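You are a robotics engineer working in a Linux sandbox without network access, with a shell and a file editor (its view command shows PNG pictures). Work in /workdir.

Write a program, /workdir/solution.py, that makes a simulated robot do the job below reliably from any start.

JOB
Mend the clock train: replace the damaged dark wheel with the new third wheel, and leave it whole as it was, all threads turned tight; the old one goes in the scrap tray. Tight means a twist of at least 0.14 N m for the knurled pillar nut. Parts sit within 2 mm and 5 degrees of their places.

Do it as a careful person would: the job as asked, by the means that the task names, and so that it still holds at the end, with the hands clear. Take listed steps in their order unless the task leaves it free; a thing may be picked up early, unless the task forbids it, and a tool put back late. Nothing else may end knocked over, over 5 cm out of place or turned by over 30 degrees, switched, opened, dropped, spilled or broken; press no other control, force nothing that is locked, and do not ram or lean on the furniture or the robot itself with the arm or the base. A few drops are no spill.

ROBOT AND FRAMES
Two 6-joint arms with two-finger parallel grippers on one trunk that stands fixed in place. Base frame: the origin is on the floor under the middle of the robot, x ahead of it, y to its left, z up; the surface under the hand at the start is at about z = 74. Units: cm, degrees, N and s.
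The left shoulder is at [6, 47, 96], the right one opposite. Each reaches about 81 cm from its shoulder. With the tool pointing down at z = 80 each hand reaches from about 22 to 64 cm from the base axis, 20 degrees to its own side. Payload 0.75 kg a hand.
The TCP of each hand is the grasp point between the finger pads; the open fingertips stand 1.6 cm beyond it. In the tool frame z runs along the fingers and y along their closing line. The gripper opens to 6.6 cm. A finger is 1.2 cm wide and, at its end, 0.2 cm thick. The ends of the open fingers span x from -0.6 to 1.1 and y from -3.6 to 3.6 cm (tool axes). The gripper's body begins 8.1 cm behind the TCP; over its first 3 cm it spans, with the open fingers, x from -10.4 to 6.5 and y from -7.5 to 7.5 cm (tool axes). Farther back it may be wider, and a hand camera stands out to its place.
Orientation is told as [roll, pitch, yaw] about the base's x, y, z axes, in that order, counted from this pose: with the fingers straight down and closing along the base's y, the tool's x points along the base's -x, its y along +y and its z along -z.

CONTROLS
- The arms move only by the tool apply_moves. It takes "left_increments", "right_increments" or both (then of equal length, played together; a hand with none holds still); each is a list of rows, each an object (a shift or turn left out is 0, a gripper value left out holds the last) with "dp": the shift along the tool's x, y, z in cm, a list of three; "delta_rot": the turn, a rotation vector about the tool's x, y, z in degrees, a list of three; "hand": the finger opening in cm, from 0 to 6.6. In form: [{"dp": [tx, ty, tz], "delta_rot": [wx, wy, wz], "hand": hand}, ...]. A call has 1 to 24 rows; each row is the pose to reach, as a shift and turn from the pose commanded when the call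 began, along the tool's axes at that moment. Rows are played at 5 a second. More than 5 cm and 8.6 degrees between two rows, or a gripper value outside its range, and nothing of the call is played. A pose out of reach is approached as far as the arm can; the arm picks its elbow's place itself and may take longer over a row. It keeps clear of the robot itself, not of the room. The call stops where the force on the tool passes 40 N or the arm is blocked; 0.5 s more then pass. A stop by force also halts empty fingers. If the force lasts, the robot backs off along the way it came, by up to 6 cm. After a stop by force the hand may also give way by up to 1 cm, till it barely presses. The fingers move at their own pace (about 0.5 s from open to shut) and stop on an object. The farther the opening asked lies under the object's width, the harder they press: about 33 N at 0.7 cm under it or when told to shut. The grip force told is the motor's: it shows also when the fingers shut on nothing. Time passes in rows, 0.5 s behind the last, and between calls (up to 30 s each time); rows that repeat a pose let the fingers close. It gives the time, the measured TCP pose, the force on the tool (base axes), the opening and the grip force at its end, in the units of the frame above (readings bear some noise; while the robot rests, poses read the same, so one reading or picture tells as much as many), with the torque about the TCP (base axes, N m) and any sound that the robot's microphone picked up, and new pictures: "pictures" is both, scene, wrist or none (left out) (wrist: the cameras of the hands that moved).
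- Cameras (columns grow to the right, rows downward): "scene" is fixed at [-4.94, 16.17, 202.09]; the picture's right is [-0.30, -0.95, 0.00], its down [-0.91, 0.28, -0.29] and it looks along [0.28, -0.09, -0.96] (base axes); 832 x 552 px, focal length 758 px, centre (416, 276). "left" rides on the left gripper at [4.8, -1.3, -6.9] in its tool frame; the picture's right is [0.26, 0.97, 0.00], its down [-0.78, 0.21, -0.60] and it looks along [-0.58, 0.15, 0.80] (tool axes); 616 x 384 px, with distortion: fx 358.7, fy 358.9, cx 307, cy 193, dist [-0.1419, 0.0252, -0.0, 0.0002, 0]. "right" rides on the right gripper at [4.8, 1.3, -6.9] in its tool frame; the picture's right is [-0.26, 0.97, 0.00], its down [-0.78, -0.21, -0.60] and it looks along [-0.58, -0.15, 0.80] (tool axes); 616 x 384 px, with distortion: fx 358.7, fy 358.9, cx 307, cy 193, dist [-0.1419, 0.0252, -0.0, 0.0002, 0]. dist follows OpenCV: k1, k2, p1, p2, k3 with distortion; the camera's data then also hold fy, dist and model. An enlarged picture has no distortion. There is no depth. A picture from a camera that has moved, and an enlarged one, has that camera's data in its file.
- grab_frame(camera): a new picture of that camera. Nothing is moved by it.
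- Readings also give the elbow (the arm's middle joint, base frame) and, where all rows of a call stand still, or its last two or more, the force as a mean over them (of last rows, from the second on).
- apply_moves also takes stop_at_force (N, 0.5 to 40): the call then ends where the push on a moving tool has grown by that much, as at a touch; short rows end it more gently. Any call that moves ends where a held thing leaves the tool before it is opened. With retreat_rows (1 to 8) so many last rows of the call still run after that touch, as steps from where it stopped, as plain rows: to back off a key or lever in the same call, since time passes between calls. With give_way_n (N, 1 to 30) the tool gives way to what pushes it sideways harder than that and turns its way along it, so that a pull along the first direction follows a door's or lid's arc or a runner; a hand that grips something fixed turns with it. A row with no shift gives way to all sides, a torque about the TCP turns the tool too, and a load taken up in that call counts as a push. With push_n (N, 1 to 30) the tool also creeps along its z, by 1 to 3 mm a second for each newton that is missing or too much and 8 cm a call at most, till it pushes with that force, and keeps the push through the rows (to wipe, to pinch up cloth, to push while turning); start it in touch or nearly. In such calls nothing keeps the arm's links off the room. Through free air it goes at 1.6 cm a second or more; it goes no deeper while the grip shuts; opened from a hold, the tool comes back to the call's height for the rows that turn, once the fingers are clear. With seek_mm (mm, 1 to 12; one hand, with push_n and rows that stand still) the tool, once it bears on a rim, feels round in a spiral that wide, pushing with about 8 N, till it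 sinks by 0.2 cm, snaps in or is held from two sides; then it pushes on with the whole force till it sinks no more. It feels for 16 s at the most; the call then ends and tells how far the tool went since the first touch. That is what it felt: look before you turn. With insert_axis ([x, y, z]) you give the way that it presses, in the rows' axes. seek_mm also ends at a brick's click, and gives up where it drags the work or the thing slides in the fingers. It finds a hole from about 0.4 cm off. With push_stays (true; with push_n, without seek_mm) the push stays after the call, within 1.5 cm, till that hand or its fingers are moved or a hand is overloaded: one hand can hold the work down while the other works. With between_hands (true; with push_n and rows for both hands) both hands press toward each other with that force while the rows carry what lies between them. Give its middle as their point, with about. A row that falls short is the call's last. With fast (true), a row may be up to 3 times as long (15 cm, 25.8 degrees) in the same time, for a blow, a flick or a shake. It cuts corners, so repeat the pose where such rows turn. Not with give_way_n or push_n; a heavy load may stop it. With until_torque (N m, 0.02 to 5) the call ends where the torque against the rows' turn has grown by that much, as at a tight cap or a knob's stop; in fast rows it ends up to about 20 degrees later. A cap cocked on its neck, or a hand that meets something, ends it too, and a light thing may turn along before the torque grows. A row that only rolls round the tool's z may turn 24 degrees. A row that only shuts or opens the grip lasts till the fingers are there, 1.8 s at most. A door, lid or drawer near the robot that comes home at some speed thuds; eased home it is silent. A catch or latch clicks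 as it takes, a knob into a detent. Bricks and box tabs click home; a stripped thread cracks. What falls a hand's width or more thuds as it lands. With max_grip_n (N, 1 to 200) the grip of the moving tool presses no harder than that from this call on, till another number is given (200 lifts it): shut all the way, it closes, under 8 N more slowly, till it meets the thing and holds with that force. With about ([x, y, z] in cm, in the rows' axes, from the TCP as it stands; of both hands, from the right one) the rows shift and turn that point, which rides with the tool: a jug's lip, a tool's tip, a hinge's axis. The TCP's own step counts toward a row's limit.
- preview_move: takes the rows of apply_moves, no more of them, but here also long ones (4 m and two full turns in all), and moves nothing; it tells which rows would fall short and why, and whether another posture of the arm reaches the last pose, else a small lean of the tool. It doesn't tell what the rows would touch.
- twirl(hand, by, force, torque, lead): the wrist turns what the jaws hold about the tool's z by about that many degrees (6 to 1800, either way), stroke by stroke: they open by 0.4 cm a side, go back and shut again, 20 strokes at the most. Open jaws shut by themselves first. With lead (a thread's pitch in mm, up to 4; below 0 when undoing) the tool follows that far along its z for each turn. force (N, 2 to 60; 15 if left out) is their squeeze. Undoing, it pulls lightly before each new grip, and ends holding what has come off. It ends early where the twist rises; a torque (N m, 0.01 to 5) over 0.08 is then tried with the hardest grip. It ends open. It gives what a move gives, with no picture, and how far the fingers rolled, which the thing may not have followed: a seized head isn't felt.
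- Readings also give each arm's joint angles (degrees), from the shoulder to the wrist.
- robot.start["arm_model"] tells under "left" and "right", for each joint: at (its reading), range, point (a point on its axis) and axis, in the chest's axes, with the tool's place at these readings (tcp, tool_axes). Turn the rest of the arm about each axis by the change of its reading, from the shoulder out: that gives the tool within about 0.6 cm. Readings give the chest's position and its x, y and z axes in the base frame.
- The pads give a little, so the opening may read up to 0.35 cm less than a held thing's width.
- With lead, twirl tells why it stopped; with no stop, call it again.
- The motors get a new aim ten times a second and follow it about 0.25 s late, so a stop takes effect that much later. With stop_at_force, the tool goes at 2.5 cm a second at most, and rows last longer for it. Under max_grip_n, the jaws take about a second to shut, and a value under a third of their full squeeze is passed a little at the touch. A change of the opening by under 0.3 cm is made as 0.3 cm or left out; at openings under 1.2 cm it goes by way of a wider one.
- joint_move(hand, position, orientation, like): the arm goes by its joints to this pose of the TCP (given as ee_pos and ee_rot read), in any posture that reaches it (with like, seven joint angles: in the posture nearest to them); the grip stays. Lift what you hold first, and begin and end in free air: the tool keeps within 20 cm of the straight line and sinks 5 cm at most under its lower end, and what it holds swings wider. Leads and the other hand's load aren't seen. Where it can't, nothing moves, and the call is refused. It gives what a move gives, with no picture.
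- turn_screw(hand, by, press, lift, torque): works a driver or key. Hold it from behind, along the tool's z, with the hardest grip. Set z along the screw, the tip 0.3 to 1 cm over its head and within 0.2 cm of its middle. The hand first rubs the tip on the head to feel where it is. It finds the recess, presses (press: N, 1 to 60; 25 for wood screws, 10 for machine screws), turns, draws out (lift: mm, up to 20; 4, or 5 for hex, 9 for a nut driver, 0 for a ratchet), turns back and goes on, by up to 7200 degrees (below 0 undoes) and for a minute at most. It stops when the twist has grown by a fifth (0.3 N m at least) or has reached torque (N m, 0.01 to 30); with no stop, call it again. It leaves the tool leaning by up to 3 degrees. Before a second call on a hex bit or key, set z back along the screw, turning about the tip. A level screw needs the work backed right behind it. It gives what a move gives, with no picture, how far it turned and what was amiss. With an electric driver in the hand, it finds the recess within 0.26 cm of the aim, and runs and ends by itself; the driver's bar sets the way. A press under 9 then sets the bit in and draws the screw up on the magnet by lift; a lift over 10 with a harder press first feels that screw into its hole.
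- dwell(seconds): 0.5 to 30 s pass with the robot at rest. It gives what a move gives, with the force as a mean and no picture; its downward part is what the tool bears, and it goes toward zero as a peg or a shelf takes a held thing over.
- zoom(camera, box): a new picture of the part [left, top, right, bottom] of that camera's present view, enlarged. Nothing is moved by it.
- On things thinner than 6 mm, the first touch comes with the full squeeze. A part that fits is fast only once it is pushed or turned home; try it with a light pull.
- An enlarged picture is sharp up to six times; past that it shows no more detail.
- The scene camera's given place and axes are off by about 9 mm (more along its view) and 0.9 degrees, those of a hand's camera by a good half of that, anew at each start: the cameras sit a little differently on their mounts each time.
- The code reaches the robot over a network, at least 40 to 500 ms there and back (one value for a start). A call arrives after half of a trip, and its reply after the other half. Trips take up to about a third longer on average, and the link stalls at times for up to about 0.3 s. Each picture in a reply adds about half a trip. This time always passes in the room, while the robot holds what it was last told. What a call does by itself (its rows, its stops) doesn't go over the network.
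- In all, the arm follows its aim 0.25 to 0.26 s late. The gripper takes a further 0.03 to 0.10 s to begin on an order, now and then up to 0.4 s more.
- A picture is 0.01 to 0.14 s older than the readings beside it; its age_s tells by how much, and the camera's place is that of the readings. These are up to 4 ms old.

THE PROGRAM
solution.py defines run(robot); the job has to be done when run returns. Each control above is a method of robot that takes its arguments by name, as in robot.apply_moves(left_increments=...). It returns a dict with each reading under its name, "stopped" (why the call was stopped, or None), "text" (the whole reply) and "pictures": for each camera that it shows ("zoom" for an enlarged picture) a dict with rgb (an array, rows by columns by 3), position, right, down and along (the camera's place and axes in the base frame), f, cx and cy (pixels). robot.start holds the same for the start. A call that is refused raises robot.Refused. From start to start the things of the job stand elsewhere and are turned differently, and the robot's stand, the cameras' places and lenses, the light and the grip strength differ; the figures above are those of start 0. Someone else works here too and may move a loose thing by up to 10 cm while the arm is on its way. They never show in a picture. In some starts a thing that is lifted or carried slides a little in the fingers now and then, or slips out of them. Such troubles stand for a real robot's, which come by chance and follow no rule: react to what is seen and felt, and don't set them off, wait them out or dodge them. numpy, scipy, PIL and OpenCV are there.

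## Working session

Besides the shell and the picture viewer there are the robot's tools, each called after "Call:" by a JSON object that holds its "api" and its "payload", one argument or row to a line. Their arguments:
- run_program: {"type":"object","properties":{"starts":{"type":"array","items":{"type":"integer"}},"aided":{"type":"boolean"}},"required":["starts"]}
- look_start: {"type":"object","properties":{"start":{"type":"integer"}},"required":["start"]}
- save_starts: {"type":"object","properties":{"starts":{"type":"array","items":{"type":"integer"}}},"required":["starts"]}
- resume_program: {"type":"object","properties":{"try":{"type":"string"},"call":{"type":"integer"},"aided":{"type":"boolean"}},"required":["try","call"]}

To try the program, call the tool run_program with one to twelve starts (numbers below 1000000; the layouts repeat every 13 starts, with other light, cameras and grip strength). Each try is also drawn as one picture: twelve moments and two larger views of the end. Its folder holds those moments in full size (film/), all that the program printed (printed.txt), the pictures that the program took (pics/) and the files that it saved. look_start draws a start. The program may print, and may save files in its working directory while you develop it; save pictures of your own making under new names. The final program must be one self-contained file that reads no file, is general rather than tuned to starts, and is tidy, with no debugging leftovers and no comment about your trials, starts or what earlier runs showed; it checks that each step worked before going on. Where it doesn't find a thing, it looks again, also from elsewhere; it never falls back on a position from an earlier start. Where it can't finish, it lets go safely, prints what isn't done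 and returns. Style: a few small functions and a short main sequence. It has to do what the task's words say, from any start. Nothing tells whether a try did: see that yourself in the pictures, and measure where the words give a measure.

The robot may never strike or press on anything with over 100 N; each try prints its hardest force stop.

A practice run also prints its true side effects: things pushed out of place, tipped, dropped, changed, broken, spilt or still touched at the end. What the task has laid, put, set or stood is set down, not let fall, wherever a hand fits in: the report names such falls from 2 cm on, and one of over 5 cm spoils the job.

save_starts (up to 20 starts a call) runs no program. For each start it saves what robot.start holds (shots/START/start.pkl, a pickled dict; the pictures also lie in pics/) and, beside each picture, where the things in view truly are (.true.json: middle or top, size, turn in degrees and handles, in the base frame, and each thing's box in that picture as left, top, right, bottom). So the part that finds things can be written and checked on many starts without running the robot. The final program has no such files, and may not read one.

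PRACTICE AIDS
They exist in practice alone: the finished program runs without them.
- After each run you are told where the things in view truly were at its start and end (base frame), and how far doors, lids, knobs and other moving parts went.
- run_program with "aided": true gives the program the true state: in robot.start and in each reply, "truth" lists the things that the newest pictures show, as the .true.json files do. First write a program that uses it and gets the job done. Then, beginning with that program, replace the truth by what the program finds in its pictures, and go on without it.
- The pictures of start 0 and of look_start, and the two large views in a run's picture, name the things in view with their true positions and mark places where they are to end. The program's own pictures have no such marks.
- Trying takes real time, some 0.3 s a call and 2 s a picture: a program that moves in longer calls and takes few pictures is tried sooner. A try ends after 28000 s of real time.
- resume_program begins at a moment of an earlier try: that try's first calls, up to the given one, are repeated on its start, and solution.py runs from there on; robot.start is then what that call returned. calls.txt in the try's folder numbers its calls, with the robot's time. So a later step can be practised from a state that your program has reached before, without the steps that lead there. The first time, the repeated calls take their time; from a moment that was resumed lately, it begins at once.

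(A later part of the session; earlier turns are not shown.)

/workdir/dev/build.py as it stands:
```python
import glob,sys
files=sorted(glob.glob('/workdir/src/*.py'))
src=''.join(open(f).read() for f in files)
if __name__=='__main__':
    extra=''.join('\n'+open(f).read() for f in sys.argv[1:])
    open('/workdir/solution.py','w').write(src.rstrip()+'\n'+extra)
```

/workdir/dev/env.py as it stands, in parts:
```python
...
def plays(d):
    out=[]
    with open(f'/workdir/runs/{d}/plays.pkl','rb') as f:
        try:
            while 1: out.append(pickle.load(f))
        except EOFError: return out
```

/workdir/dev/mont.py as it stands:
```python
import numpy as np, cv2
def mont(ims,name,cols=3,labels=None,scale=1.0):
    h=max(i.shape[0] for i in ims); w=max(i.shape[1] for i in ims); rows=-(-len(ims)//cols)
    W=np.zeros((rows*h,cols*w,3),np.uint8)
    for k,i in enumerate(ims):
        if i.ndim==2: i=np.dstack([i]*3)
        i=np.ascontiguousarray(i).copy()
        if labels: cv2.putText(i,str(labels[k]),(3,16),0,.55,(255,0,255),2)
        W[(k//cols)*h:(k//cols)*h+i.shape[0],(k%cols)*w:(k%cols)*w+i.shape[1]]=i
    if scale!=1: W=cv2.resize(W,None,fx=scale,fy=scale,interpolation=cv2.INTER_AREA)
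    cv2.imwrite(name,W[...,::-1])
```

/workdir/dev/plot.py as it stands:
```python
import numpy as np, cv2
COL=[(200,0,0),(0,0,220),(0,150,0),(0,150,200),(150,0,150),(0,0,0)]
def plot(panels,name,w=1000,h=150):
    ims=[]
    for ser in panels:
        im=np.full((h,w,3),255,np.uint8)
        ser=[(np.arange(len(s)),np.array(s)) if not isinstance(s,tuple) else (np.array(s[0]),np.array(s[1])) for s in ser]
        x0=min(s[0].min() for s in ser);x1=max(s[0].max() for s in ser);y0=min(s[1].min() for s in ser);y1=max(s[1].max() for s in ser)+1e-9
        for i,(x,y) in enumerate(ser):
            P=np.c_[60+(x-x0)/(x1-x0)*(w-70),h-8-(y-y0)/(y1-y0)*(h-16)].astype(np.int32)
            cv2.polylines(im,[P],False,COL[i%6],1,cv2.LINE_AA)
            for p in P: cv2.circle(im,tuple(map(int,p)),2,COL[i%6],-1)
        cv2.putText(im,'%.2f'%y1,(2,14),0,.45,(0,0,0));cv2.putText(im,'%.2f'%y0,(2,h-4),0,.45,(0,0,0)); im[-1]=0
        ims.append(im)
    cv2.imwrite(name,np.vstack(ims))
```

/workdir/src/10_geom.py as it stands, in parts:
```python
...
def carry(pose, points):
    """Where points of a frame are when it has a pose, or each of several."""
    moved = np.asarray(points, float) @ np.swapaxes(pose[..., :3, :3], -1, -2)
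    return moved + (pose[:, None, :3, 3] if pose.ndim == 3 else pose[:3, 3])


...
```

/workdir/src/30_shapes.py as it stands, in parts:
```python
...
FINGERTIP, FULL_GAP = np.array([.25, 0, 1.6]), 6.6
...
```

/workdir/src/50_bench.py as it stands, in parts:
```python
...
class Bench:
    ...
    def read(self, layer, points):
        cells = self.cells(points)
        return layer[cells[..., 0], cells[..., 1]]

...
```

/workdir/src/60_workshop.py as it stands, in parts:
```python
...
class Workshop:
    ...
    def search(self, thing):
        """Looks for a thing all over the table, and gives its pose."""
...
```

```bash
cd /workdir && tail -45 runs/070_start177/log.txt | cut -c1-200; python3 dev/sum.py 70 | cut -c1-900
```

```text
  File "solution.py", line 2230, in mend
    attempt(shop, *steps[0])
    ~~~~~~~^^^^^^^^^^^^^^^^^
  File "solution.py", line 2293, in g
    def g(*a, **k): return w(f, *a, **k)
                           ~^^^^^^^^^^^^
  File "solution.py", line 2461, in _
    f(w, step, part)
    ~^^^^^^^^^^^^^^^
  File "solution.py", line 2293, in g
    def g(*a, **k): return w(f, *a, **k)
                           ~^^^^^^^^^^^^
  File "solution.py", line 2352, in _
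    print('==', step.__name__, part.name, 't', w.robot.last['time'], time.strftime('%H:%M')); f(w, step, part); checkpoint(w.robot, '%s%d' % (step.__name__, w.parts.index(part)), w)
                                                                                              ~^^^^^^^^^^^^^^^
  File "solution.py", line 2196, in attempt
    step(shop, part)
    ~~~~^^^^^^^^^^^^
  File "solution.py", line 1887, in turn_over
    shop.travel(hand, shifted(top, UP * 2))
    ~~~~~~~~~~~^^^^^^^^^^^^^^^^^^^^^^^^^^^^
  File "solution.py", line 1487, in travel
    return hand.follow(up + [top] + down, gap=gap)
           ~~~~~~~~~~~^^^^^^^^^^^^^^^^^^^^^^^^^^^^
  File "solution.py", line 770, in follow
    done = self.play([self.aim_at(path[-1], self.joints)] * 2)
  File "solution.py", line 2293, in g
    def g(*a, **k): return w(f, *a, **k)
                           ~^^^^^^^^^^^^
  File "solution.py", line 2426, in _
    try: return f(h, aims, *a, **k)
                ~^^^^^^^^^^^^^^^^^^
  File "solution.py", line 2293, in g
    def g(*a, **k): return w(f, *a, **k)
                           ~^^^^^^^^^^^^
  File "solution.py", line 2365, in _
    if 'seek_mm' not in k: return f(h, aims, *a, **k)
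                                  ~^^^^^^^^^^^^^^^^^^
  File "solution.py", line 717, in play
    count = self.rows_between(start, aim, *((13, 25.4) if fast else (4.6, 8.2)))
  File "solution.py", line 738, in rows_between
    poses = [self.chain.forward(q)[0] for q in np.linspace(start, end, int(np.abs(end - start).max() / 30) + 2)]
                                                                                  ~~~~^~~~~~~
TypeError: unsupported operand type(s) for -: 'float' and 'NoneType'
CRASH
070_start176 #FOCUS 176 turned escape wheel# 
  [take first 32 15:07] off s! s! [take second 220] off s! [take train 332] [take escape 374] s! s! s! s! [scra damaged 440] 
  [fit new 486 15:18] g! p0.18 [upen escape 554] s! s! #FORCED upend [(46.5, -29.2, 75.2, 172.0, 70)]# [fit escape 591] s! g! p0.56 g! p0.04 [fit train 690] p0.07 [fit second 740] seek[-0.02 -0.03 0.54] dt 17.6 held T [fit first 889] s! seek[-0.01 -0.02 0.43] dt 11.0 held T
070_start177 #FOCUS 177 upside new wheel# 
  [take first 26 15:07] off [take second 189] off [take train 287] **Trying again: the train bridge slipped out of the fingers.** [g damaged 308] STR:dam11.3 [g centre 337] STR:cen10.2 [turn train 358] s! **CRASH**
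070_start178 #FOCUS 178 turned new wheel# 
  [take first 26 15:07] s! held off [take second 212] off g! [take train 310] [take escape 345] s! s! s! s! s! [scra damaged 404] 
  [upen new 445 15:17] o! o! o! o! g! s! #FORCED upend [(42.9, -3.3, 76.2, 26.0, 130)]# 
  [fit new 528 15:19] s! s! g! p0.78 g! p0.01 [fit escape 636] s! s! g! p0.02 [fit train 680] p0.03 [fit second 721] seek[-0.06 -0. 0.55] dt 18.7 held T [fit first 855] seek[-0.15 0.02 0.56] dt 18.7 held T
070_start179 #FOCUS 179 turned escape wheel# 
  [take first 27 15:08] s! held off g! [take second 325] off s! s! s! [take train 424] [take escape 459] [g damaged 505] STR:dam7.1 [scra damaged 530] 
  [fit new 569 15:20] g! p0.15 [upen escape 665] s! s! #FORCED upend [(45.9, -32.0, 75.2, -109.0, 70)]# [fit escape 692] s! s! s! g! g! p-0.02 [fit train 772] p0.08 [fit second 811] s! s! seek[-0.14 0.01 0.57] dt 18.4 held T [fit first 940] seek[ 0.08 -0.02 0.37] dt 19.0 held T
070_start180 #FOCUS 180 upside new wheel# 
  [take first 32 15:08] off s! **Trying again: the first pillar nut slipped out of the fingers.** 
  [take first 147 15:10] [take second 183] off s! [take train 311] [take escape 356] [scra damaged 403] 
  [upen new 452 15:17] o! o! o! o! o! o! DRAG:new s! s! s! #FORCED upend [(26.3, 2.0, 76.2, 175.0, 130)]# 
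  [fit new 653 15:21] g! p-0.09 #FORCED sight back# [fit escape 729] s! g! p0.09 [fit train 825] p0.41 p0.44 p0.44 p0.40 p0.38 p0.38 p0.43 p1.04 p0.42 p1.26 [fit train 1052] p0.39 p0.41 p0.43 p0.37 p0.39 p0.39 p0.42 p0.98 p0.40 p0.36 [take escape 1276] [g centre 1326] STR:cen5.2 
  [take new 1353 15:39] **Trying again: the fingers missed the new wheel.** o! o! o! o! o! o! o! o! o! o! o! o! o! o! o! o! o! o! o! o! o! LODGED+ 
  [take new 1543 15:43] **Trying again: the fingers missed the new wheel.** o! o! o! o! o! o! o! o! o! o! o! o! o! o! o! o! o! o! o! o! o! LODGED+ 
  [take new 1734 15:46] **Trying again: the new wheel lies out of reach.** o! o! o! o! o! o! o! o! o! o! o! o! o! o! o! o! o! o! o! o! o! LODGED+ 
  [take new 1912 15:50] **Trying again: the new wheel lies out of reach.** o! o! o! o! o! o! o! o! o! o! o! o! o! o! o! o! o! o! o! o! o! LODGED+ 
  [take new 2088 15:53] **Trying again: the new wheel lies out of reach.** o! o! o! o! o! o! o! o! o! o! o! o! o! o! o! o! o! o! o! o! o! LODGED+ 
  [take new 2266 15:57] **Trying again: the fingers missed the new wheel.** o! o! o! o! o! o! o! o! o! o! o! o! o! o! o! o! o! o! o! o! o! LODGED+ 
  [take new 2466 16:00] **Trying again: the new wheel lies out of reach.** o! o! o! o! o! o! o! o! o! o! o! o! o! o! o! o! o! o! o! o! o! LODGED+ 
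  [take new 2633 16:02] **Trying again: the new wheel lies out of reach.** o! o! o! o! o! o! o! o! o! o! o! o! o! o! o! o! o! o! o! o! o! LODGED+ **Stopped: a step fails again and again. Not done: take out the new wheel, fit the new wheel, fit the escape whe**
070_start181 #FOCUS 181 turned new wheel# 
  [take first 30 15:07] off s! [take second 141] off s! [take train 260] [take escape 295] s! s! s! [scra damaged 348] 
  [upen new 392 15:16] s! s! #FORCED upend [(49.4, 8.0, 76.2, -143.0, 130)]# 
  [fit new 427 15:16] o! o! o! s! s! s! s! s! g! p0.21 [fit escape 574] s! s! s! g! p0.19 [fit train 632] p1.27 p0.18 [fit second 694] seek[-0.03 -0.02 0.5 ] dt 18.9 held T [fit first 834] s! s! seek[-0.06 -0.05 0.43] dt 19.0 held T
070_start182 #FOCUS 182 turned escape wheel# 
  [take first 26 15:08] off s! s! s! [take second 129] off [take train 235] [take escape 272] s! s! s! [scra damaged 314] s! s! s! 
  [fit new 354 15:15] g! p0.19 [upen escape 428] s! s! #FORCED upend [(48.8, 14.9, 75.2, -152.0, 70)]# [fit escape 457] g! s! g! g! p0.10 [fit train 543] p0.07 [fit second 581] seek[-0.07 -0.02 0.48] dt 11.0 held T [fit first 707] s! s! seek[0.04 0.03 0.53] dt 18.5 off seek[0.19 0.09 0.1 ] dt 12.1 held T
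070_start183 #FOCUS 183 upside new wheel# 
  [take first 27 15:08] off [take second 126] off [take train 231] [take escape 266] s! s! s! [scra damaged 307] 
  [upen new 347 15:14] o! #FORCED upend [(49.3, 12.7, 75.8, -131.0, 59)]# 
  [fit new 381 15:15] o! o! o! s! s! s! s! s! g! p0.26 #FORCED sight back# [fit escape 490] g! g! p-0.05 [fit train 577] p0.03 [fit second 617] seek[-0.04 -0.03 0.51] dt 10.2 held T! T [fit first 764] o! s! o! o! o! s! s! seek[ 0.15 -0.02 0.2 ] dt 18.6 held T! T
070_start184 #FOCUS 184 turned new wheel# 
  [take first 26 15:08] s! off s! s! [take second 223] off [take train 319] [take escape 352] s! s! s! [scra damaged 391] 
  [upen new 428 15:17] s! s! #FORCED upend [(41.9, 2.1, 75.7, 55.0, 60)]# 
  [fit new 458 15:18] s! s! g! p0.04 [fit escape 539] s! s! g! p0.00 [fit train 582] p1.42 p0.01 [fit second 632] seek[-0.12 -0.1 0.48] dt 18.6 held T [fit first 764] s! seek[-0.14 0.01 0.46] dt 18.5 held T
```

```bash
cd /workdir && grep -h "END" runs/070_start*/log.txt | python3 -c "
import sys,re,collections
C=collections.Counter()
for l in sys.stdin:
    m=re.search(r'END (\w+) wheel fit (\d+) read (\d+) truth \[(.*)\]',l)
    if not m or not m[4]: continue
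    t=float(m[4].split(',')[0]); C[(m[1],'truth top' if t>90 else 'truth usual' if t>20 else 'standing','fit top' if int(m[2])>90 else 'fit usual','read top' if int(m[3])>90 else 'read usual')]+=1
for k in sorted(C): print(k,C[k])"
```

```text
('damaged', 'truth usual', 'fit usual', 'read usual') 24
('escape', 'truth usual', 'fit usual', 'read usual') 42
('new', 'truth top', 'fit top', 'read top') 8
('new', 'truth top', 'fit usual', 'read top') 3
('new', 'truth usual', 'fit usual', 'read top') 1
('new', 'truth usual', 'fit usual', 'read usual') 47
```

```bash
cd /workdir && sed -n '/== take_out train/,/Traceback/p' runs/070_start177/log.txt | grep -v -E "spot k|END" | cut -c1-210 | tail -42; cat > /tmp/p177.py <<'EOF'
exec(open('/workdir/dev/env.py').read())
for r in plays('070_start177')[-5:]:
    print(r['t'],r['side'],'q0',r['q0'],'\n   last aim',r['aims'][-1],'n',len(r['aims']),'\n   q1',r['q1'],r['stopped'],'F',r['F1'],'tip',carry(r['p1'],FINGERTIP),r['p1'][:3,2])
EOF
python3 /tmp/p177.py
```

```text
== take_out train bridge t 287.0 15:13
  rest r spare 1.25 [37.5 -8.5 74.2] tool tilt 0 slack 10.6 cpu 0.1
  sight k17 r t 290.5 True [ 0.01 -0.02 -0.01  0.05 -0.    0.01] sup 0.76 n 347 sd [0.02 0.02 0.02]
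  settle False [ 0.11  0.1  -0.07] [ 0.25 -0.39  0.01] dt 2.7
   >> stopped in row 6 (right hand): the held thing left the tool
   stay [-0.04 -0.05  0.01] dt 0.9 F [-0.8  0.  -1.1]
Trying again: the train bridge slipped out of the fingers.
CHECKPOINT take_out2 call 144 t 308.4
  stands escape wheel 0.5 0.82
  stands damaged wheel 11.3 0.95
  train k22
  stands centre wheel 10.9 0.91
== g damaged wheel t 308.4 15:14
 STRAIGHTEN damaged wheel 11.3 [('cen', 10), ('thi', 60), ('dam', 12)] t 308.4
  sight k23 r t 320.1 True [ 0.01 -0.02 -0.02 -0.14  0.28 -0.03] sup 0.97 n 333 sd [0.05 0.05 0.05]
  sight k24 r t 322.0 True [-0.06  0.03 -0.02 -0.05 -0.15 -0.01] sup 0.92 n 193 sd [0.02 0.04 0.03]
  settle True [-0.06  0.06 -0.07] [-0.04  0.55  0.09] dt 0.0
  left k25 [('cen', 11), ('thi', 60)]
   done t 333.1
CHECKPOINT g4 call 158 t 333.1
  stands escape wheel 0.5 0.84
  stands damaged wheel 1.1 0.86
  train k26
  stands centre wheel 10.2 0.89
== g centre wheel t 336.8 15:14
 STRAIGHTEN centre wheel 10.2 [('cen', 11), ('thi', 60)] t 336.8
  sight k27 r t 341.0 True [ 0.   -0.02  0.01 -0.05  0.04  0.06] sup 0.90 n 209 sd [0.04 0.05 0.03]
  sight k28 r t 342.9 True [ 0.02  0.    0.03  0.17  0.08 -0.18] sup 0.95 n 270 sd [0.02 0.06 0.02]
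  settle True [-0.08 -0.01 -0.05] [ 0.16  0.26 -0.07] dt 0.0
  left k29 [('thi', 60)]
   done t 353.7
CHECKPOINT g6 call 173 t 353.7
  stands escape wheel 0.5 0.83
  stands damaged wheel 1.1 0.87
  train k30
  stands centre wheel 1.5 0.79
== turn_over train bridge t 357.7 15:15
  sight k31 l t 365.4 False [-0.    0.   -0.   -0.   -0.03  0.  ] sup 0.00 n 0 sd [0.31 0.34 0.26]
  settle True [ 0.01 -0.09  0.09] [ 0.01  0.02 -0.04] dt 0.0
   stay [ 0.02 -0.12 -0.67] dt 1.3 F [-1.   5.2 -3.9]
Traceback (most recent call last):
369.6 left q0 [  64.31   58.88   52.8    -2.64   67.09 -101.84] 
   last aim [  64.22   58.54   53.37   -2.68   66.04 -101.65] n 2 
   q1 [  64.21   58.75   53.07   -2.52   66.86 -101.88] None F [-0.8  1.5  9.6] tip [32.49 -4.35 74.11] [-0.   -0.01 -1.  ]
370.8 left q0 [  64.21   58.75   53.07   -2.52   66.86 -101.88] 
   last aim [  64.22   58.54   53.37   -2.68   66.04 -101.65] n 2 
   q1 [  64.21   58.77   53.03   -2.52   66.88 -101.88] None F [-2.9  5.4  7.5] tip [32.49 -4.36 74.11] [-0.   -0.01 -1.  ]
371.9 left q0 [  64.21   58.77   53.03   -2.52   66.88 -101.88] 
   last aim [  64.2    48.77   36.71   -2.56   91.2  -101.66] n 19 
   q1 [  64.29   50.49   36.82   -2.4    91.69 -101.85] None F [-2.5  4.6 -2.6] tip [32.41 -4.51 90.69] [-0.01 -0.   -1.  ]
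376.4 left q0 [  64.29   50.49   36.82   -2.4    91.69 -101.85] 
   last aim [ 64.24  48.71  44.02 -37.45  79.72  82.09] n 35 
   q1 [ 64.2  69.9   2.2 -36.8 101.1  68.3] None F [ 2.8 -5.6  1.5] tip [44.04 -1.92 92.03] [ 0.51  0.2  -0.84]
386.0 left q0 [ 64.2  70.6   2.2 -36.5 100.7  68.5] 
   last aim [ 64.49  47.33  44.02 -37.45  79.72  82.09] n 2 
   q1 [ 64.2  70.6   2.2 -36.5 100.7  68.5] None F [-1.   5.2 -3.9] tip [44.05 -2.03 91.36] [ 0.51  0.2  -0.84]
```

```bash
cd /workdir && sed -n '/== take_out escape wheel t 127/,/== take_out new wheel t 17/p' runs/070_start180/log.txt | grep -v -E "spot k.*False|END" | cut -c1-200 | tail -40; grep -h -B2 -A2 -E "END new wheel fit [0-9]{2} read 1[0-9]{2} truth \[[0-9]{2}\]" runs/070_start*/log.txt | cut -c1-200
```

```text
 LODGED [199, 200, 201, 202, 203] new wheel (array([38.37,  1.94, 79.17]), 'tilt 145 score 0.33') [(array([38.54,  1.47, 78.9 ]), 161)]
  stands new wheel 16.4 0.66
CHECKPOINT take_out5 call 852 t 1537.2
  stands new wheel 1.1 0.81
  train k204
  stands centre wheel 3.0 0.71
== take_out new wheel t 1543.0 15:43
  rest r spare 1.25 None  cpu 0.0
  rest l spare 1.25 None  cpu 0.0
  rest l spare 1.25 None  cpu 0.0
  rest r spare 1.25 None  cpu 0.0
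  rest r spare 1.25 None  cpu 0.0
  rest l spare 1.25 None  cpu 0.0
  rest r spare 0.5 None  cpu 0.0
  rest l spare 0.5 None  cpu 0.0
  rest l spare 0.5 None  cpu 0.0
  rest r spare 0.5 None  cpu 0.0
  rest r spare 0.5 None  cpu 0.0
  rest l spare 0.5 None  cpu 0.0
  rest r spare 0 None  cpu 0.0
  rest l spare 0 [48.  27.5 75.8] tool tilt 33 slack 26.0 cpu 0.0
  sight k205 l t 1549.7 True [-0.    0.02 -0.1   0.19  0.03 -0.06] sup 0.93 n 196 sd [0.04 0.05 0.06]
  sight k206 l t 1552.8 True [ 0.02 -0.04  0.03 -0.09 -0.1  -0.13] sup 0.96 n 148 sd [0.06 0.08 0.05]
  settle False [ 0.01  0.04 -0.12] [0.13 0.15 0.09] dt 3.5
Trying again: the fingers missed the new wheel.
  spot k207 first pillar nut True [27.    8.22 74.68] az 0 tilt 0 sup 0.80 n 30 cpu 0.1
  spot k208 second pillar nut True [26.94 -3.64 74.69] az 1 tilt 0 sup 0.78 n 32 cpu 0.1
  spot k209 train bridge True [29.96  3.41 74.18] az -90 tilt 0 sup 0.71 n 137 cpu 0.5
  spot k210 escape wheel True [25.87 14.68 74.95] az 57 tilt 72 sup 0.71 n 86 cpu 0.9
  spot k211 damaged wheel True [ 35.59 -16.51  75.74] az 8 tilt 58 sup 0.73 n 89 cpu 0.7
  sight k233 l t 1709.7 True [ 0.05  0.02 -0.02  0.14 -0.26 -0.  ] sup 0.92 n 350 sd [0.08 0.08 0.06]
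  sight k234 l t 1714.2 True [-0.07 -0.02  0.09 -0.3   0.34  0.16] sup 0.82 n 341 sd [0.08 0.09 0.05]
  sight k235 r t 1723.9 True [ 0.01  0.01  0.    0.07 -0.1   0.03] sup 0.87 n 418 sd [0.07 0.06 0.06]
  sight k236 r t 1728.0 True [-0.1   0.03  0.03  0.    0.39  0.13] sup 0.84 n 298 sd [0.08 0.07 0.08]
 LODGED [237, 238, 239, 240, 241] new wheel (array([38.38,  1.93, 79.2 ]), 'tilt 147 score 0.33') [(array([38.54,  1.47, 78.9 ]), 161)]
  stands new wheel 16.4 0.63
CHECKPOINT take_out5 call 942 t 1728.0
  train k242
  stands centre wheel 3.0 0.71
== take_out new wheel t 1734.2 15:46
  mount right True [ 0.51 -0.12 -1.23  0.18 -0.01 -0.3 ] sup 0.91
  sight k4 r t 25.4 True [-0.46  1.33 -0.11 -0.62 -0.93  1.72] sup 0.80 n 353 sd [0.13 0.08 0.05]
   END new wheel fit 48 read 132 truth [28]
  spot k5 new wheel True [45.11  5.64 75.71] az -104 tilt 48 sup 0.63 n 72 cpu 0.7
== take_out first pillar nut t 31.8 15:08
```

```bash
cd /workdir && cat > /tmp/p177.py <<'EOF'
exec(open('/workdir/dev/env.py').read())
r=plays('070_start177')[-2]; print(r['aims'][::2])
for r in plays('070_start180'):
    if 1353<r['t']<1385 or 1553<r['t']<1562: print(r['t'],r['side'],'gap',r['gap'],'tip',carry(r['p1'],FINGERTIP),'F',r['F1'],r['stopped'],[v for k,v in r.items() if k not in('t','side','gap','p1','F1','stopped','aim0','q0','aims','lag','p0','F0','aim1','q1','T1','t1')])
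EOF
python3 /tmp/p177.py | cut -c1-220; sed -n '/== take_out new wheel t 135/,/Trying/p' runs/070_start180/log.txt | cut -c1-200 | head -14;  sed -n '/== upend new/,/FORCED/p' runs/070_start180/log.txt | grep -v "rest " | cut -c1-170 | head -50
```

```text
[[  64.38   46.27   34.81   -2.4    94.9  -101.56]
 [  64.4    44.37   27.21   -2.37  104.4  -101.47]
 [  64.28   48.67   17.2    -3.77  111.99  -94.99]
 [  64.28   49.02   17.48   -6.35  110.7   -82.17]
 [  64.27   49.37   17.76   -8.93  109.4   -69.36]
 [  64.26   49.72   18.05  -11.51  108.11  -56.55]
 [  64.25   50.06   18.33  -14.09  106.81  -43.74]
 [  64.25   50.41   18.61  -16.68  105.52  -30.93]
 [  64.24   50.76   18.9   -19.26  104.22  -18.11]
 [  64.23   51.11   19.18  -21.84  102.93   -5.3 ]
 [  64.23   51.46   19.46  -24.42  101.63    7.51]
 [  64.22   51.8    19.75  -27.    100.34   20.32]
 [  64.21   52.15   20.03  -29.59   99.04   33.13]
 [  64.2    52.5    20.31  -32.17   97.75   45.95]
 [  64.2    52.85   20.6   -34.75   96.45   58.76]
 [  64.19   53.19   20.88  -37.33   95.16   71.57]
 [  64.25   47.26   39.35  -37.15   83.64   79.4 ]
 [  64.24   48.71   44.02  -37.45   79.72   82.09]]
1359.6 left gap 1.6 tip [37.88  2.86 83.45] F [-1.9  3.2  0.9] None [None, ['gap'], ['travel', 'come_over', 'approach'], array([[-0.26, -0.97, -0.  ,  0.31],
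       [-0.97,  0.26,  0.  , -0.  ],
       [ 0.  ,  0.  , -1.  ,  6.82],
       [ 0.  ,  0.  ,  0.  ,  1.  ]])]
1362.7 left gap 1.6 tip [38.2   2.36 82.67] F [ 0.3 -1.4  1.7] None [None, ['gap'], ['line', 'close_on', 'take'], array([[-0.26, -0.97, -0.  ,  0.31],
       [-0.97,  0.26,  0.  , -0.  ],
       [ 0.  ,  0.  , -1.  ,  6.82],
       [ 0.  ,  0.  ,  0.  ,  1.  ]])]
1364.7 left gap None tip [38.11  2.44 79.92] F [ 0.6 -0.4  0.5] None [None, [], ['line', 'close_on', 'take'], array([[-0.26, -0.97, -0.  ,  0.31],
       [-0.97,  0.26,  0.  , -0.  ],
       [ 0.  ,  0.  , -1.  ,  6.82],
       [ 0.  ,  0.  ,  0.  ,  1.  ]])]
1366.4 left gap None tip [38.04  2.5  79.96] F [ 1.9  0.2 -1.7] None [None, [], ['settle', 'close_on', 'take'], array([[-0.26, -0.97, -0.  ,  0.31],
       [-0.97,  0.26,  0.  , -0.  ],
       [ 0.  ,  0.  , -1.  ,  6.82],
       [ 0.  ,  0.  ,  0.  ,  1.  ]])]
1367.5 left gap None tip [38.04  2.4  80.08] F [-1.5  3.   0.1] None [None, [], ['settle', 'close_on', 'take'], array([[-0.26, -0.97, -0.  ,  0.31],
       [-0.97,  0.26,  0.  , -0.  ],
       [ 0.  ,  0.  , -1.  ,  6.82],
       [ 0.  ,  0.  ,  0.  ,  1.  ]])]
1368.7 left gap 0 tip [38.03  2.35 80.12] F [-1.4  1.2  0.2] None [None, [], ['grip', 'close_on', 'take'], array([[-0.26, -0.97, -0.  ,  0.31],
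       [-0.97,  0.26,  0.  , -0.  ],
       [ 0.  ,  0.  , -1.  ,  6.82],
       [ 0.  ,  0.  ,  0.  ,  1.  ]])]
1370.2 left gap 1.6 tip [38.16  2.38 80.12] F [-1.7  1.8 -0.8] None [None, [], ['grip', 'close_on', 'take'], array([[-0.26, -0.97, -0.  ,  0.31],
       [-0.97,  0.26,  0.  , -0.  ],
       [ 0.  ,  0.  , -1.  ,  6.82],
       [ 0.  ,  0.  ,  0.  ,  1.  ]])]
1371.7 left gap None tip [38.21  2.31 84.24] F [ 0.4 -0.3 -1.8] None [None, [], ['line', 'close_on', 'take'], array([[-0.26, -0.97, -0.  ,  0.31],
       [-0.97,  0.26,  0.  , -0.  ],
       [ 0.  ,  0.  , -1.  ,  6.82],
       [ 0.  ,  0.  ,  0.  ,  1.  ]])]
1373.2 left gap 2.59 tip [38.31  2.33 84.29] F [ 0.6 -0.9 -2.8] None [None, [], ['grip', 'free_hand', 'attempt'], array([[-0.26, -0.97, -0.  ,  0.31],
       [-0.97,  0.26,  0.  , -0.  ],
       [ 0.  ,  0.  , -1.  ,  6.82],
       [ 0.  ,  0.  ,  0.  ,  1.  ]])]
1374.7 left gap None tip [38.37  2.25 86.3 ] F [ 0.4  0.1 -2.1] None [None, [], ['line', 'free_hand', 'attempt'], array([[-0.26, -0.97, -0.  ,  0.31],
       [-0.97,  0.26,  0.  , -0.  ],
       [ 0.  ,  0.  , -1.  ,  6.82],
       [ 0.  ,  0.  ,  0.  ,  1.  ]])]
1376.3 left gap None tip [ 43.79  46.88 107.46] F [ 0.7  0.2 -0.9] None [None, ['gap'], ['travel', 'park', 'clear_view'], array([[-0.26, -0.97, -0.  ,  0.31],
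       [-0.97,  0.26,  0.  , -0.  ],
       [ 0.  ,  0.  , -1.  ,  6.82],
       [ 0.  ,  0.  ,  0.  ,  1.  ]])]
1380.7 left gap 6.6 tip [33.38  8.16 90.47] F [-3.7  4.4  0.3] None [None, ['gap'], ['travel', 'hand_view', 'outlooks'], array([[-0.26, -0.97, -0.  ,  0.31],
       [-0.97,  0.26,  0.  , -0.  ],
       [ 0.  ,  0.  , -1.  ,  6.82],
       [ 0.  ,  0.  ,  0.  ,  1.  ]])]
1554.9 left gap None tip [38.12  2.51 79.91] F [0.2 0.1 1.2] None [None, [], ['line', 'close_on', 'take'], array([[-0.26, -0.97, -0.  ,  0.31],
       [-0.97,  0.26,  0.  , -0.  ],
       [ 0.  ,  0.  , -1.  ,  6.82],
       [ 0.  ,  0.  ,  0.  ,  1.  ]])]
1556.6 left gap None tip [38.19  2.49 79.96] F [-0.1  0.8 -0.5] None [None, [], ['settle', 'close_on', 'take'], array([[-0.26, -0.97, -0.  ,  0.31],
       [-0.97,  0.26,  0.  , -0.  ],
       [ 0.  ,  0.  , -1.  ,  6.82],
       [ 0.  ,  0.  ,  0.  ,  1.  ]])]
1557.8 left gap None tip [38.12  2.37 79.98] F [ 0.5 -0.2 -0.4] None [None, [], ['settle', 'close_on', 'take'], array([[-0.26, -0.97, -0.  ,  0.31],
       [-0.97,  0.26,  0.  , -0.  ],
       [ 0.  ,  0.  , -1.  ,  6.82],
       [ 0.  ,  0.  ,  0.  ,  1.  ]])]
1558.9 left gap None tip [38.15  2.47 79.96] F [-0.6  0.7 -0.3] None [None, [], ['settle', 'close_on', 'take'], array([[-0.26, -0.97, -0.  ,  0.31],
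       [-0.97,  0.26,  0.  , -0.  ],
       [ 0.  ,  0.  , -1.  ,  6.82],
       [ 0.  ,  0.  ,  0.  ,  1.  ]])]
1560.1 left gap 0 tip [38.17  2.4  80.  ] F [-0.3 -1.1 -0.4] None [None, [], ['grip', 'close_on', 'take'], array([[-0.26, -0.97, -0.  ,  0.31],
       [-0.97,  0.26,  0.  , -0.  ],
       [ 0.  ,  0.  , -1.  ,  6.82],
       [ 0.  ,  0.  ,  0.  ,  1.  ]])]
1561.6 left gap 1.6 tip [38.14  2.45 79.94] F [-0.5  0.  -1.3] None [None, [], ['grip', 'close_on', 'take'], array([[-0.26, -0.97, -0.  ,  0.31],
       [-0.97,  0.26,  0.  , -0.  ],
       [ 0.  ,  0.  , -1.  ,  6.82],
       [ 0.  ,  0.  ,  0.  ,  1.  ]])]
== take_out new wheel t 1352.8 15:39
  rest r spare 1.25 None  cpu 0.0
  rest l spare 1.25 None  cpu 0.0
  rest l spare 1.25 None  cpu 0.0
  rest r spare 1.25 None  cpu 0.0
  rest r spare 1.25 None  cpu 0.0
  rest l spare 1.25 None  cpu 0.0
  rest r spare 0.5 None  cpu 0.0
  rest l spare 0.5 None  cpu 0.0
  rest l spare 0.5 None  cpu 0.0
  rest r spare 0.5 None  cpu 0.0
  rest r spare 0.5 None  cpu 0.0
  rest l spare 0.5 None  cpu 0.0
  rest r spare 0 None  cpu 0.0
== upend new wheel t 452.5 15:17
  sight k44 l t 461.8 True [ 0.16  0.   -0.03  0.1  -0.23 -0.01] sup 0.82 n 144 sd [0.05 0.11 0.09]
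  spot k45 new wheel False [43.53  8.71 77.47] az -147 tilt 29 sup 0.74 n 55 cpu 0.6
  sight k46 l t 465.3 True [-0.1  -0.03 -0.03  0.02 -0.13  0.09] sup 0.81 n 156 sd [0.05 0.11 0.08]
   END new wheel fit 30 read 30 truth [28]
  spot k47 new wheel True [43.4   8.54 77.32] az -141 tilt 30 sup 0.79 n 59 cpu 0.6
  sight k48 l t 471.4 True [ 0.01  0.05 -0.02  0.21  0.13 -0.08] sup 0.75 n 87 sd [0.08 0.15 0.11]
  spot k49 new wheel False [43.53  5.92 75.79] az -80 tilt 50 sup 0.24 n 12 cpu 0.4
  sight k50 l t 475.1 True [-0.05 -0.   -0.07 -0.24  0.13 -0.3 ] sup 0.84 n 100 sd [0.04 0.07 0.04]
  spot k51 new wheel False [43.73  7.51 76.56] az -124 tilt 44 sup 0.78 n 28 cpu 0.4
  sight k52 l t 479.1 True [ 0.26 -0.    0.    0.28  0.05  0.07] sup 0.53 n 85 sd [0.05 0.07 0.11]
  spot k53 new wheel False [43.71  8.58 77.07] az -144 tilt 29 sup 0.82 n 51 cpu 0.6
   END new wheel fit 28 read 28 truth [28]
  spot k54 new wheel True [43.58  8.4  76.98] az -143 tilt 28 sup 0.78 n 78 cpu 0.8
  sight k55 l t 503.9 True [-0.06  0.03  0.05 -0.16 -0.21  0.22] sup 0.55 n 115 sd [0.06 0.01 0.03]
  spot k56 new wheel False [43.59  8.68 77.34] az -139 tilt 30 sup 0.76 n 34 cpu 0.7
  sight k57 l t 507.7 True [-0.13 -0.02 -0.    0.05  0.16 -0.11] sup 0.70 n 105 sd [0.07 0.13 0.11]
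  spot k58 new wheel False [43.52  8.63 77.27] az -142 tilt 29 sup 0.75 n 41 cpu 0.6
   END new wheel fit 28 read 28 truth [28]
  spot k59 new wheel True [43.6   8.37 76.97] az -143 tilt 28 sup 0.78 n 78 cpu 0.7
 DRAG new wheel left [43.59  8.38 76.97] [4.7  1.71 0.  ]
  sight k60 l t 529.2 True [ 0.03 -0.14  0.07 -0.48 -0.31  0.08] sup 0.85 n 407 sd [0.03 0.04 0.03]
   END new wheel fit 30 read 30 truth [28]
  spot k61 new wheel True [43.51  8.47 77.11] az -144 tilt 30 sup 0.75 n 73 cpu 0.7
  settle True [-0.1  -0.01 -0.02] [-0.05  0.24  0.13] dt 1.1
   END new wheel fit 59 read 59 truth [59]
  spot k62 new wheel True [47.66  7.47 75.54] az -160 tilt 59 sup 0.81 n 129 cpu 0.7
   dragged [ 3.74 -0.32 -1.16]
  sight k63 l t 576.0 True [ 0.05  0.09 -0.02  0.55 -0.12  0.01] sup 0.79 n 226 sd [0.04 0.04 0.05]
   END new wheel fit 60 read 60 truth [59]
  spot k64 new wheel True [47.39  8.18 76.1 ] az -160 tilt 60 sup 0.93 n 126 cpu 0.7
  settle True [-0.06 -0.09 -0.07] [-0.28 -0.08 -0.29] dt 2.3
  sight k65 l t 590.4 True [-0.04  0.04  0.01 -0.04  0.31 -0.06] sup 0.98 n 59 sd [0.09 0.11 0.11]
  gauge True [ 0.23 -0.02 -0.22  0.05 -0.7  -0.17] at [ 5.15 -0.02  2.15] sup 0.65 n 105 tilt 58.8 err(tool) [ 0.09 -0.03  0.2 ] tilt 60
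  sight k66 l t 595.3 False [-0.03 -0.02 -0.01 -0.12  0.05  0.06] sup 0.00 n 0 sd [0.17 0.16 0.16]
  sight k67 l t 609.5 False [-0. -0. -0. -0.  0.  0.] sup 0.00 n 0 sd [0.17 0.16 0.16]
   END new wheel fit 61 read 61 truth [60]
  spot k68 new wheel True [25.57 -8.53 75.93] az -150 tilt 61 sup 0.83 n 122 cpu 0.7
  sight k69 r t 623.2 True [-0.1   0.01 -0.06  0.21  0.23 -0.11] sup 0.74 n 130 sd [0.1  0.08 0.11]
   END new wheel fit 61 read 61 truth [60]
  spot k70 new wheel True [25.51 -8.79 76.01] az -150 tilt 61 sup 0.89 n 153 cpu 0.7
  settle True [-0.11  0.03 -0.03] [ 0.16  0.26 -0.12] dt 1.2
  sight k71 r t 634.6 False [ 0.02 -0.01  0.01 -0.01 -0.06 -0.01] sup 0.39 n 44 sd [0.13 0.14 0.14]
  gauge True [ 0.07 -0.   -0.01  0.04  2.2   0.22] at [-4.39 -0.    2.47] sup 0.80 n 25 tilt 60.1 err(tool) [-0.18  0.08  0.14] tilt 61
  sight k72 r t 640.8 True [ 0.08 -0.06  0.18 -0.09 -0.2  -0.15] sup 0.88 n 138 sd [0.08 0.16 0.07]
  sight k73 r t 653.1 True [ 0.   -0.02  0.04 -0.02  0.01 -0.01] sup 0.99 n 118 sd [0.08 0.14 0.07]
   END new wheel fit 128 read 128 truth [130]
  spot k74 new wheel True [25.94  2.49 76.75] az -73 tilt 128 sup 0.66 n 94 cpu 0.6
FORCED upend [(26.3, 2.0, 76.2, 175.0, 130)]
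```

```bash
cd /workdir && cat > /tmp/retry.py <<'EOF'
exec(open('/workdir/dev/env.py').read())
import os
n=0;tot=0; low=[]
for d in sorted(glob.glob('/workdir/runs/0[4-7]*_start*')):
    if not os.path.exists(d+'/plays.pkl'): continue
    try: P=plays(d[14:])
    except Exception as e: continue
    tot+=1
    for a,b in zip(P,P[1:]+[None]):
        if len(a['aims']) and not a['stopped'] and a['q1'] is not None and np.abs(a['q1']-a['aims'][-1]).max()>5:
            nm=[v for v in a.values() if isinstance(v,list) and v and isinstance(v[0],str)][-1]
            print(d[14:],a['t'],nm,'miss',(a['q1']-a['aims'][-1]).round(0),'min elbow %.0f'%a['aims'][:,2].min(),'after',None if b is None else (b['q1']-b['aims'][-1]).round(0))
        elif len(a['aims'])>3: low.append((a['aims'][:,2].min(),a['aims'][:,1].max()))
low=np.array(low); print(tot,len(low),[(e,int((low[:,0]<e).sum())) for e in (12,14,16,18,20,25)])
EOF
python3 /tmp/retry.py | cut -c1-200 | tail -30; grep -n -E "joints_for\(|\.solve\(|\.straight\(|\.jump\(" src/*.py | cut -c1-170
```

```text
070_start177 376.4 ['travel', 'turn_over', 'attempt'] miss [ -0.  21. -42.   1.  21. -14.] min elbow 16 after [ -0.  23. -42.   1.  21. -14.]
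070_start177 386.0 ['travel', 'turn_over', 'attempt'] miss [ -0.  23. -42.   1.  21. -14.] min elbow 44 after None
070_start178 838.4 ['swing', 'stroke', 'run_down'] miss [   0.    1.   -0.   -0.    0. -204.] min elbow 92 after [-0.  1.  1. -0.  0.  1.]
070_start178 845.0 ['swing', 'stroke', 'tighten'] miss [  0.   1.   1.  -0.  -0. -25.] min elbow 92 after [-0.  1.  1. -0. -0.  0.]
070_start178 1054.5 ['swing', 'stroke', 'run_down'] miss [ -3.  -8.  17.   7. -16. -29.] min elbow 39 after [ 0.  1.  1. -0.  0.  1.]
070_start178 1062.1 ['swing', 'stroke', 'tighten'] miss [ -3.  -2.   5.   8.  -5. -23.] min elbow 55 after [-0.  1.  1. -0.  0. -0.]
070_start179 923.0 ['swing', 'stroke', 'run_down'] miss [   0.    2.   -2.    0.    1. -198.] min elbow 76 after [-0.  1.  0.  0.  0.  0.]
070_start179 930.3 ['swing', 'stroke', 'tighten'] miss [  0.   1.   1.   0.  -0. -28.] min elbow 77 after [ 0.  1.  1.  0. -0.  0.]
070_start179 962.2 ['find_stud', 'insert', '<genexpr>'] miss [-0. -0.  4.  1. -7. -0.] min elbow 61 after [ 0.  0.  1.  0. -0. -0.]
070_start179 1176.7 ['swing', 'stroke', 'run_down'] miss [-11.  -9.  19.  51. -21. -90.] min elbow 41 after [ 0.  0.  2. -1. -1.  0.]
070_start179 1181.9 ['swing', 'stroke', 'tighten'] miss [ -8.   9. -14.  32.  20. -59.] min elbow 42 after [-0.  1.  0. -0.  0.  0.]
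070_start181 816.0 ['swing', 'stroke', 'run_down'] miss [   0.    2.   -2.   -0.    1. -195.] min elbow 65 after [-0.  2.  0. -0. -0.  1.]
070_start181 824.2 ['swing', 'stroke', 'tighten'] miss [  0.   1.   1.   0.  -0. -30.] min elbow 66 after [-0.  1.  1. -0.  0.  0.]
070_start181 959.7 ['swing', 'stroke', 'run_down'] miss [ -0.   2.  -2.  -0.   1. 190.] min elbow 85 after [ 0.  1.  0. -0. -0. -0.]
070_start181 968.9 ['swing', 'stroke', 'tighten'] miss [-0.  1.  1. -0. -0. 28.] min elbow 86 after [-0.  1.  0. -0.  0. -0.]
070_start182 691.3 ['swing', 'stroke', 'run_down'] miss [   0.    2.   -2.   -0.    1. -186.] min elbow 64 after [-0.  1.  0. -0.  0.  0.]
070_start182 698.1 ['swing', 'stroke', 'tighten'] miss [  0.   1.   1.  -0.  -0. -27.] min elbow 65 after [-0.  1.  1. -0. -0. -0.]
070_start182 849.1 ['swing', 'stroke', 'run_down'] miss [ -0.   2.  -1.   0.   1. 210.] min elbow 85 after [ 0.  1.  0. -0.  0. -0.]
070_start182 855.8 ['swing', 'stroke', 'tighten'] miss [-0.  1.  1.  0. -0. 26.] min elbow 86 after [ 0.  1.  1. -0. -0. -0.]
070_start183 730.5 ['swing', 'stroke', 'run_down'] miss [   0.    2.   -3.   -0.    2. -178.] min elbow 62 after [-0.  2.  0. -0. -0.  1.]
070_start183 748.2 ['swing', 'stroke', 'run_down'] miss [   0.    1.   -0.   -0.    1. -298.] min elbow 63 after [ 0.  1.  1. -0. -0.  1.]
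070_start183 753.3 ['swing', 'stroke', 'tighten'] miss [ -0.   1.   1.   0.  -0. -23.] min elbow 65 after [-0.  1.  1. -0. -0. -0.]
070_start183 905.3 ['swing', 'stroke', 'run_down'] miss [ -0.   2.  -1.   0.   1. 216.] min elbow 83 after [ 0.  1.  0.  0.  0. -0.]
070_start183 920.3 ['swing', 'stroke', 'run_down'] miss [ -0.   1.   0.  -0.   0. 304.] min elbow 84 after [-0.  2.  0. -0.  0. -0.]
070_start183 924.8 ['swing', 'stroke', 'tighten'] miss [ 0.  1.  1.  0. -0. 30.] min elbow 85 after [-0.  1.  0. -0.  0.  0.]
070_start184 748.8 ['swing', 'stroke', 'run_down'] miss [   0.    2.   -2.   -0.    1. -197.] min elbow 75 after [-0.  2.  0. -0. -0.  1.]
070_start184 755.0 ['swing', 'stroke', 'tighten'] miss [  0.   1.   1.  -0.  -0. -26.] min elbow 77 after [ 0.  2.  0. -0.  0.  0.]
070_start184 990.5 ['swing', 'stroke', 'run_down'] miss [ -9.  -9.  19.  38. -23. -69.] min elbow 41 after [ 0.  1.  1. -0. -0.  0.]
070_start184 996.5 ['swing', 'stroke', 'tighten'] miss [ -6.   3.  -3.  29.   7. -48.] min elbow 43 after [-0.  1.  1. -0. -0.  0.]
91 15256 [(12, 0), (14, 0), (16, 0), (18, 3), (20, 5), (25, 42)]
src/20_vision.py:226:            self.solve(max(.7, reach / 5))
src/40_hand.py:59:            step = np.linalg.solve(slopes.T @ slopes + 1e-7 * np.eye(6), slopes.T @ miss)
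src/40_hand.py:94:        finer = self.chain.solve(self.reading, joints)
src/40_hand.py:114:        joints = self.chain.skeleton(self.joints_for(pose))[1][1:] + [pose[:3, 3]]
src/40_hand.py:128:    def joints_for(self, goal, near=None):
src/40_hand.py:133:                joints = self.chain.solve(nudged(goal, -self.error_map(joints) @ self.error), joints)
src/40_hand.py:159:        self.aim = self.chain.solve(pose, self.joints)
src/40_hand.py:163:        self.jump(self.chain.forward(self.joints + self.lag.mean(0))[0])
src/40_hand.py:236:            path.append(self.joints_for(nudged(start, way * share), path[-1]))
src/40_hand.py:243:        path = self.straight(self.pose, goal, self.joints)
src/50_bench.py:356:        joints = hand.joints_for(pose) if self.clears(pose, gap, margin) else None
src/60_workshop.py:19:            hand.jump(hand.home)
src/60_workshop.py:89:                    hand.follow([hand.joints_for(poses[best])])
src/60_workshop.py:196:            joints = hand.joints_for(pose)
src/60_workshop.py:212:            up, top = hand.straight(hand.pose, first, hand.joints), hand.joints_for(second)
src/60_workshop.py:213:            down = None if top is None else hand.straight(second, goal, top)
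src/70_plan.py:145:                if free and hand.straight(pose, shifted(pose, way), hand.joints_for(pose)):
src/80_steps.py:117:        path = hand.straight(hand.pose_at(pressing), shifted(hand.pose_at(pressing), way), pressing) or []
src/80_steps.py:207:        path = [hand.joints_for(pose, hand.joints) for pose in (top, *arc)]
src/80_steps.py:343:            path.append(hand.joints_for(pose, path[-1]))
```

```bash
cd /workdir && sed -n '/^class Wrench/,/^# -.* the job/p' solution.py | head -140
```

```text
class Wrench:
    """A hand that turns a nut on its stud, stroke by stroke."""
    EASY_GRIP = 1.7

    def __init__(self, shop, hand, nut):
        self.shop, self.hand, self.nut, self.misses = shop, hand, nut, 0
        self.lean = min(nut.leans, key=lambda lean: abs(lean - angle(hand.pose[:3, 2], -UP)))
        self.ends = sweep(shop.relief(nut), hand, nut, self.lean)
        hand.part, nut.fitted, nut.undone = None, True, np.clip(nut.undone, 0, nut.TURNS)

    @property
    def spin(self):
        return self.ends[0] + (yaw_of(inverse(self.nut.seat) @ self.hand.pose) - self.ends[0] + 15) % 360 - 15

    def pose(self, spin):
        return self.nut.seated @ self.nut.grasp(spin, self.lean)

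    def offset(self):
        """How far the pads are off their place on the nut, in the tool's frame."""
        return carry(inverse(self.pose(self.spin)) @ self.hand.pose, FINGERTIP) - FINGERTIP

    def grips(self):
        return abs(self.hand.gap - self.nut.width) < .4

    def swing(self, start, by, climb, gap, pace=None, **options):
        """Sets the fingers to a gap, then turns a pose round the stud as it climbs; tells whether it got there."""
        hand, path = self.hand, [self.hand.joints]
        for share in np.linspace(0, 1, int(abs(by) / (pace or (12 if self.lean else 23))) + 2)[1:]:
            pose = shifted(swung(start, self.nut.seat[:3, 3], UP * by * share), UP * climb * share)
            path.append(hand.joints_for(pose, path[-1]))
            if path[-1] is None:
                raise Failed(f'the {self.nut.name} is out of reach')
        aims = hand.aims_along(path, 1.5)
        return hand.play([hand.aim] + aims + aims[-1:], gap, fast=True, **options)

    def set_on(self, spin):
        self.hand.settle(self.pose(spin), across=.2, height=.2, twist=3, tries=4)
        if np.linalg.norm(self.offset()) > .45:
            self.start_over()

    def start_over(self):
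        """Lifts the fingers clear of a nut that they have missed, looks, and lowers them round it again."""
        self.misses += 1
        if self.misses > 2:
            raise Lost(f'the fingers get no hold on the {self.nut.name}')
        hand, spin = self.hand, np.clip(self.spin, *self.ends)
        hand.line(shifted(hand.pose, UP * 2), speed=1, free=False)
        hand.line(shifted(self.pose(spin), UP * 2.2), speed=1, free=False, gap=self.nut.opening)
        self.shop.look(hand)
        hand.line(self.pose(spin), speed=1, free=False)
        self.set_on(spin)

    def go_back(self, spin):
        """Swings the open fingers to a spin."""
        self.swing(self.pose(self.spin), spin - self.spin, 0, self.nut.opening)
        self.set_on(spin)

    def stroke(self, spin, gap=0, press=0., **options):
        """Grips the nut and turns it to a spin, following its thread; tells whether it got there.

        The pads may roll off a nut that resists. They are then set round it again.
        """
        hand, nut, first = self.hand, self.nut, self.spin
        start = shifted(self.pose(first) @ frame(position=self.offset() * [1, 0, 1]), -UP * press)
        done = self.swing(start, spin - first, (spin - first) / 360 * nut.PITCH, gap, **options)
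        if not self.grips():
            self.start_over()
            return False
        self.misses, nut.undone = 0, nut.undone + (self.spin - first) / 360
        hand.feel(FINGERTIP, nut.middle(nut.seated))
        return done

    def comes_off(self):
        """Pulls at the nut, if it is gripped. If that lifts it off its stud, it is in the hand from then on."""
        hand, nut, start = self.hand, self.nut, self.hand.pose
        for pull in (.8, 1.4, 2) if self.grips() else ():
            hand.line(shifted(start, UP * pull), speed=.7, free=False)
            risen = carry(hand.pose - start, FINGERTIP)[2]
            if not self.grips():
                self.start_over()
                return False
            if hand.force[2] < -9:
                break
            if risen > .5:
                nut.fitted, nut.undone, nut.pose = False, nut.TURNS, shifted(nut.seated, UP * risen)
                hand.seize(nut, nut.grasp(self.spin, self.lean))
                return True
        hand.line(start, free=False)
        return False

    def run_down(self):
        """Turns the nut down with an easy grip till it meets the bridge."""
        for _ in range(int(10 * 360 / np.ptp(self.ends))):
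            self.go_back(self.ends[1])
            free = self.stroke(self.ends[0], self.EASY_GRIP, until_torque=.1)
            if self.nut.undone < (-1.5 if free else .5):
                return

    def tighten(self, twist):
        """Turns on slowly with the full grip; tells whether the twist came up so far before the pads slipped."""
        self.go_back(min(self.spin + 40, self.ends[1]))
        return not self.stroke(self.spin - 40, pace=2.5, until_torque=twist) and self.grips()


def unscrew(shop, hand, nut):
    """Undoes the gripped nut till a pull lifts it off its stud, and keeps hold of it."""
    wrench = Wrench(shop, hand, nut)
    hand.feel(FINGERTIP, nut.middle(nut.seated))
    if wrench.ends[1] - wrench.spin > 120:
        wrench.stroke(wrench.spin + 80)
    for _ in range(int(13 * 360 / np.ptp(wrench.ends))):
        wrench.stroke(wrench.ends[1])
        if nut.undone > nut.TURNS - .1 and wrench.comes_off():
            return
        wrench.go_back(wrench.ends[0])
    raise Failed(f'the {nut.name} does not come off')


def screw_on(shop, hand, nut):
    """Turns the nut, which rests on its stud, down and tight. If its thread does not take, it stays in the hand.

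    Where the pads slip before the full twist, the nut has to withstand the least twist that counts as tight.
    """
    wrench = Wrench(shop, hand, nut)
    if wrench.spin - wrench.ends[0] < 100:
        wrench.stroke(min(wrench.spin + 40, wrench.ends[1]), press=.2)
    wrench.stroke(wrench.ends[0], press=.2)
    if wrench.comes_off():
        return False
    for twist in [.24] + [.15] * 4:
        wrench.run_down()
        if wrench.tighten(twist):
            return True
    print(f'The {nut.name} is turned as far as the pads hold, but its twist is not confirmed.')
    return True


# ---------------------------------------------------------------- the job
```

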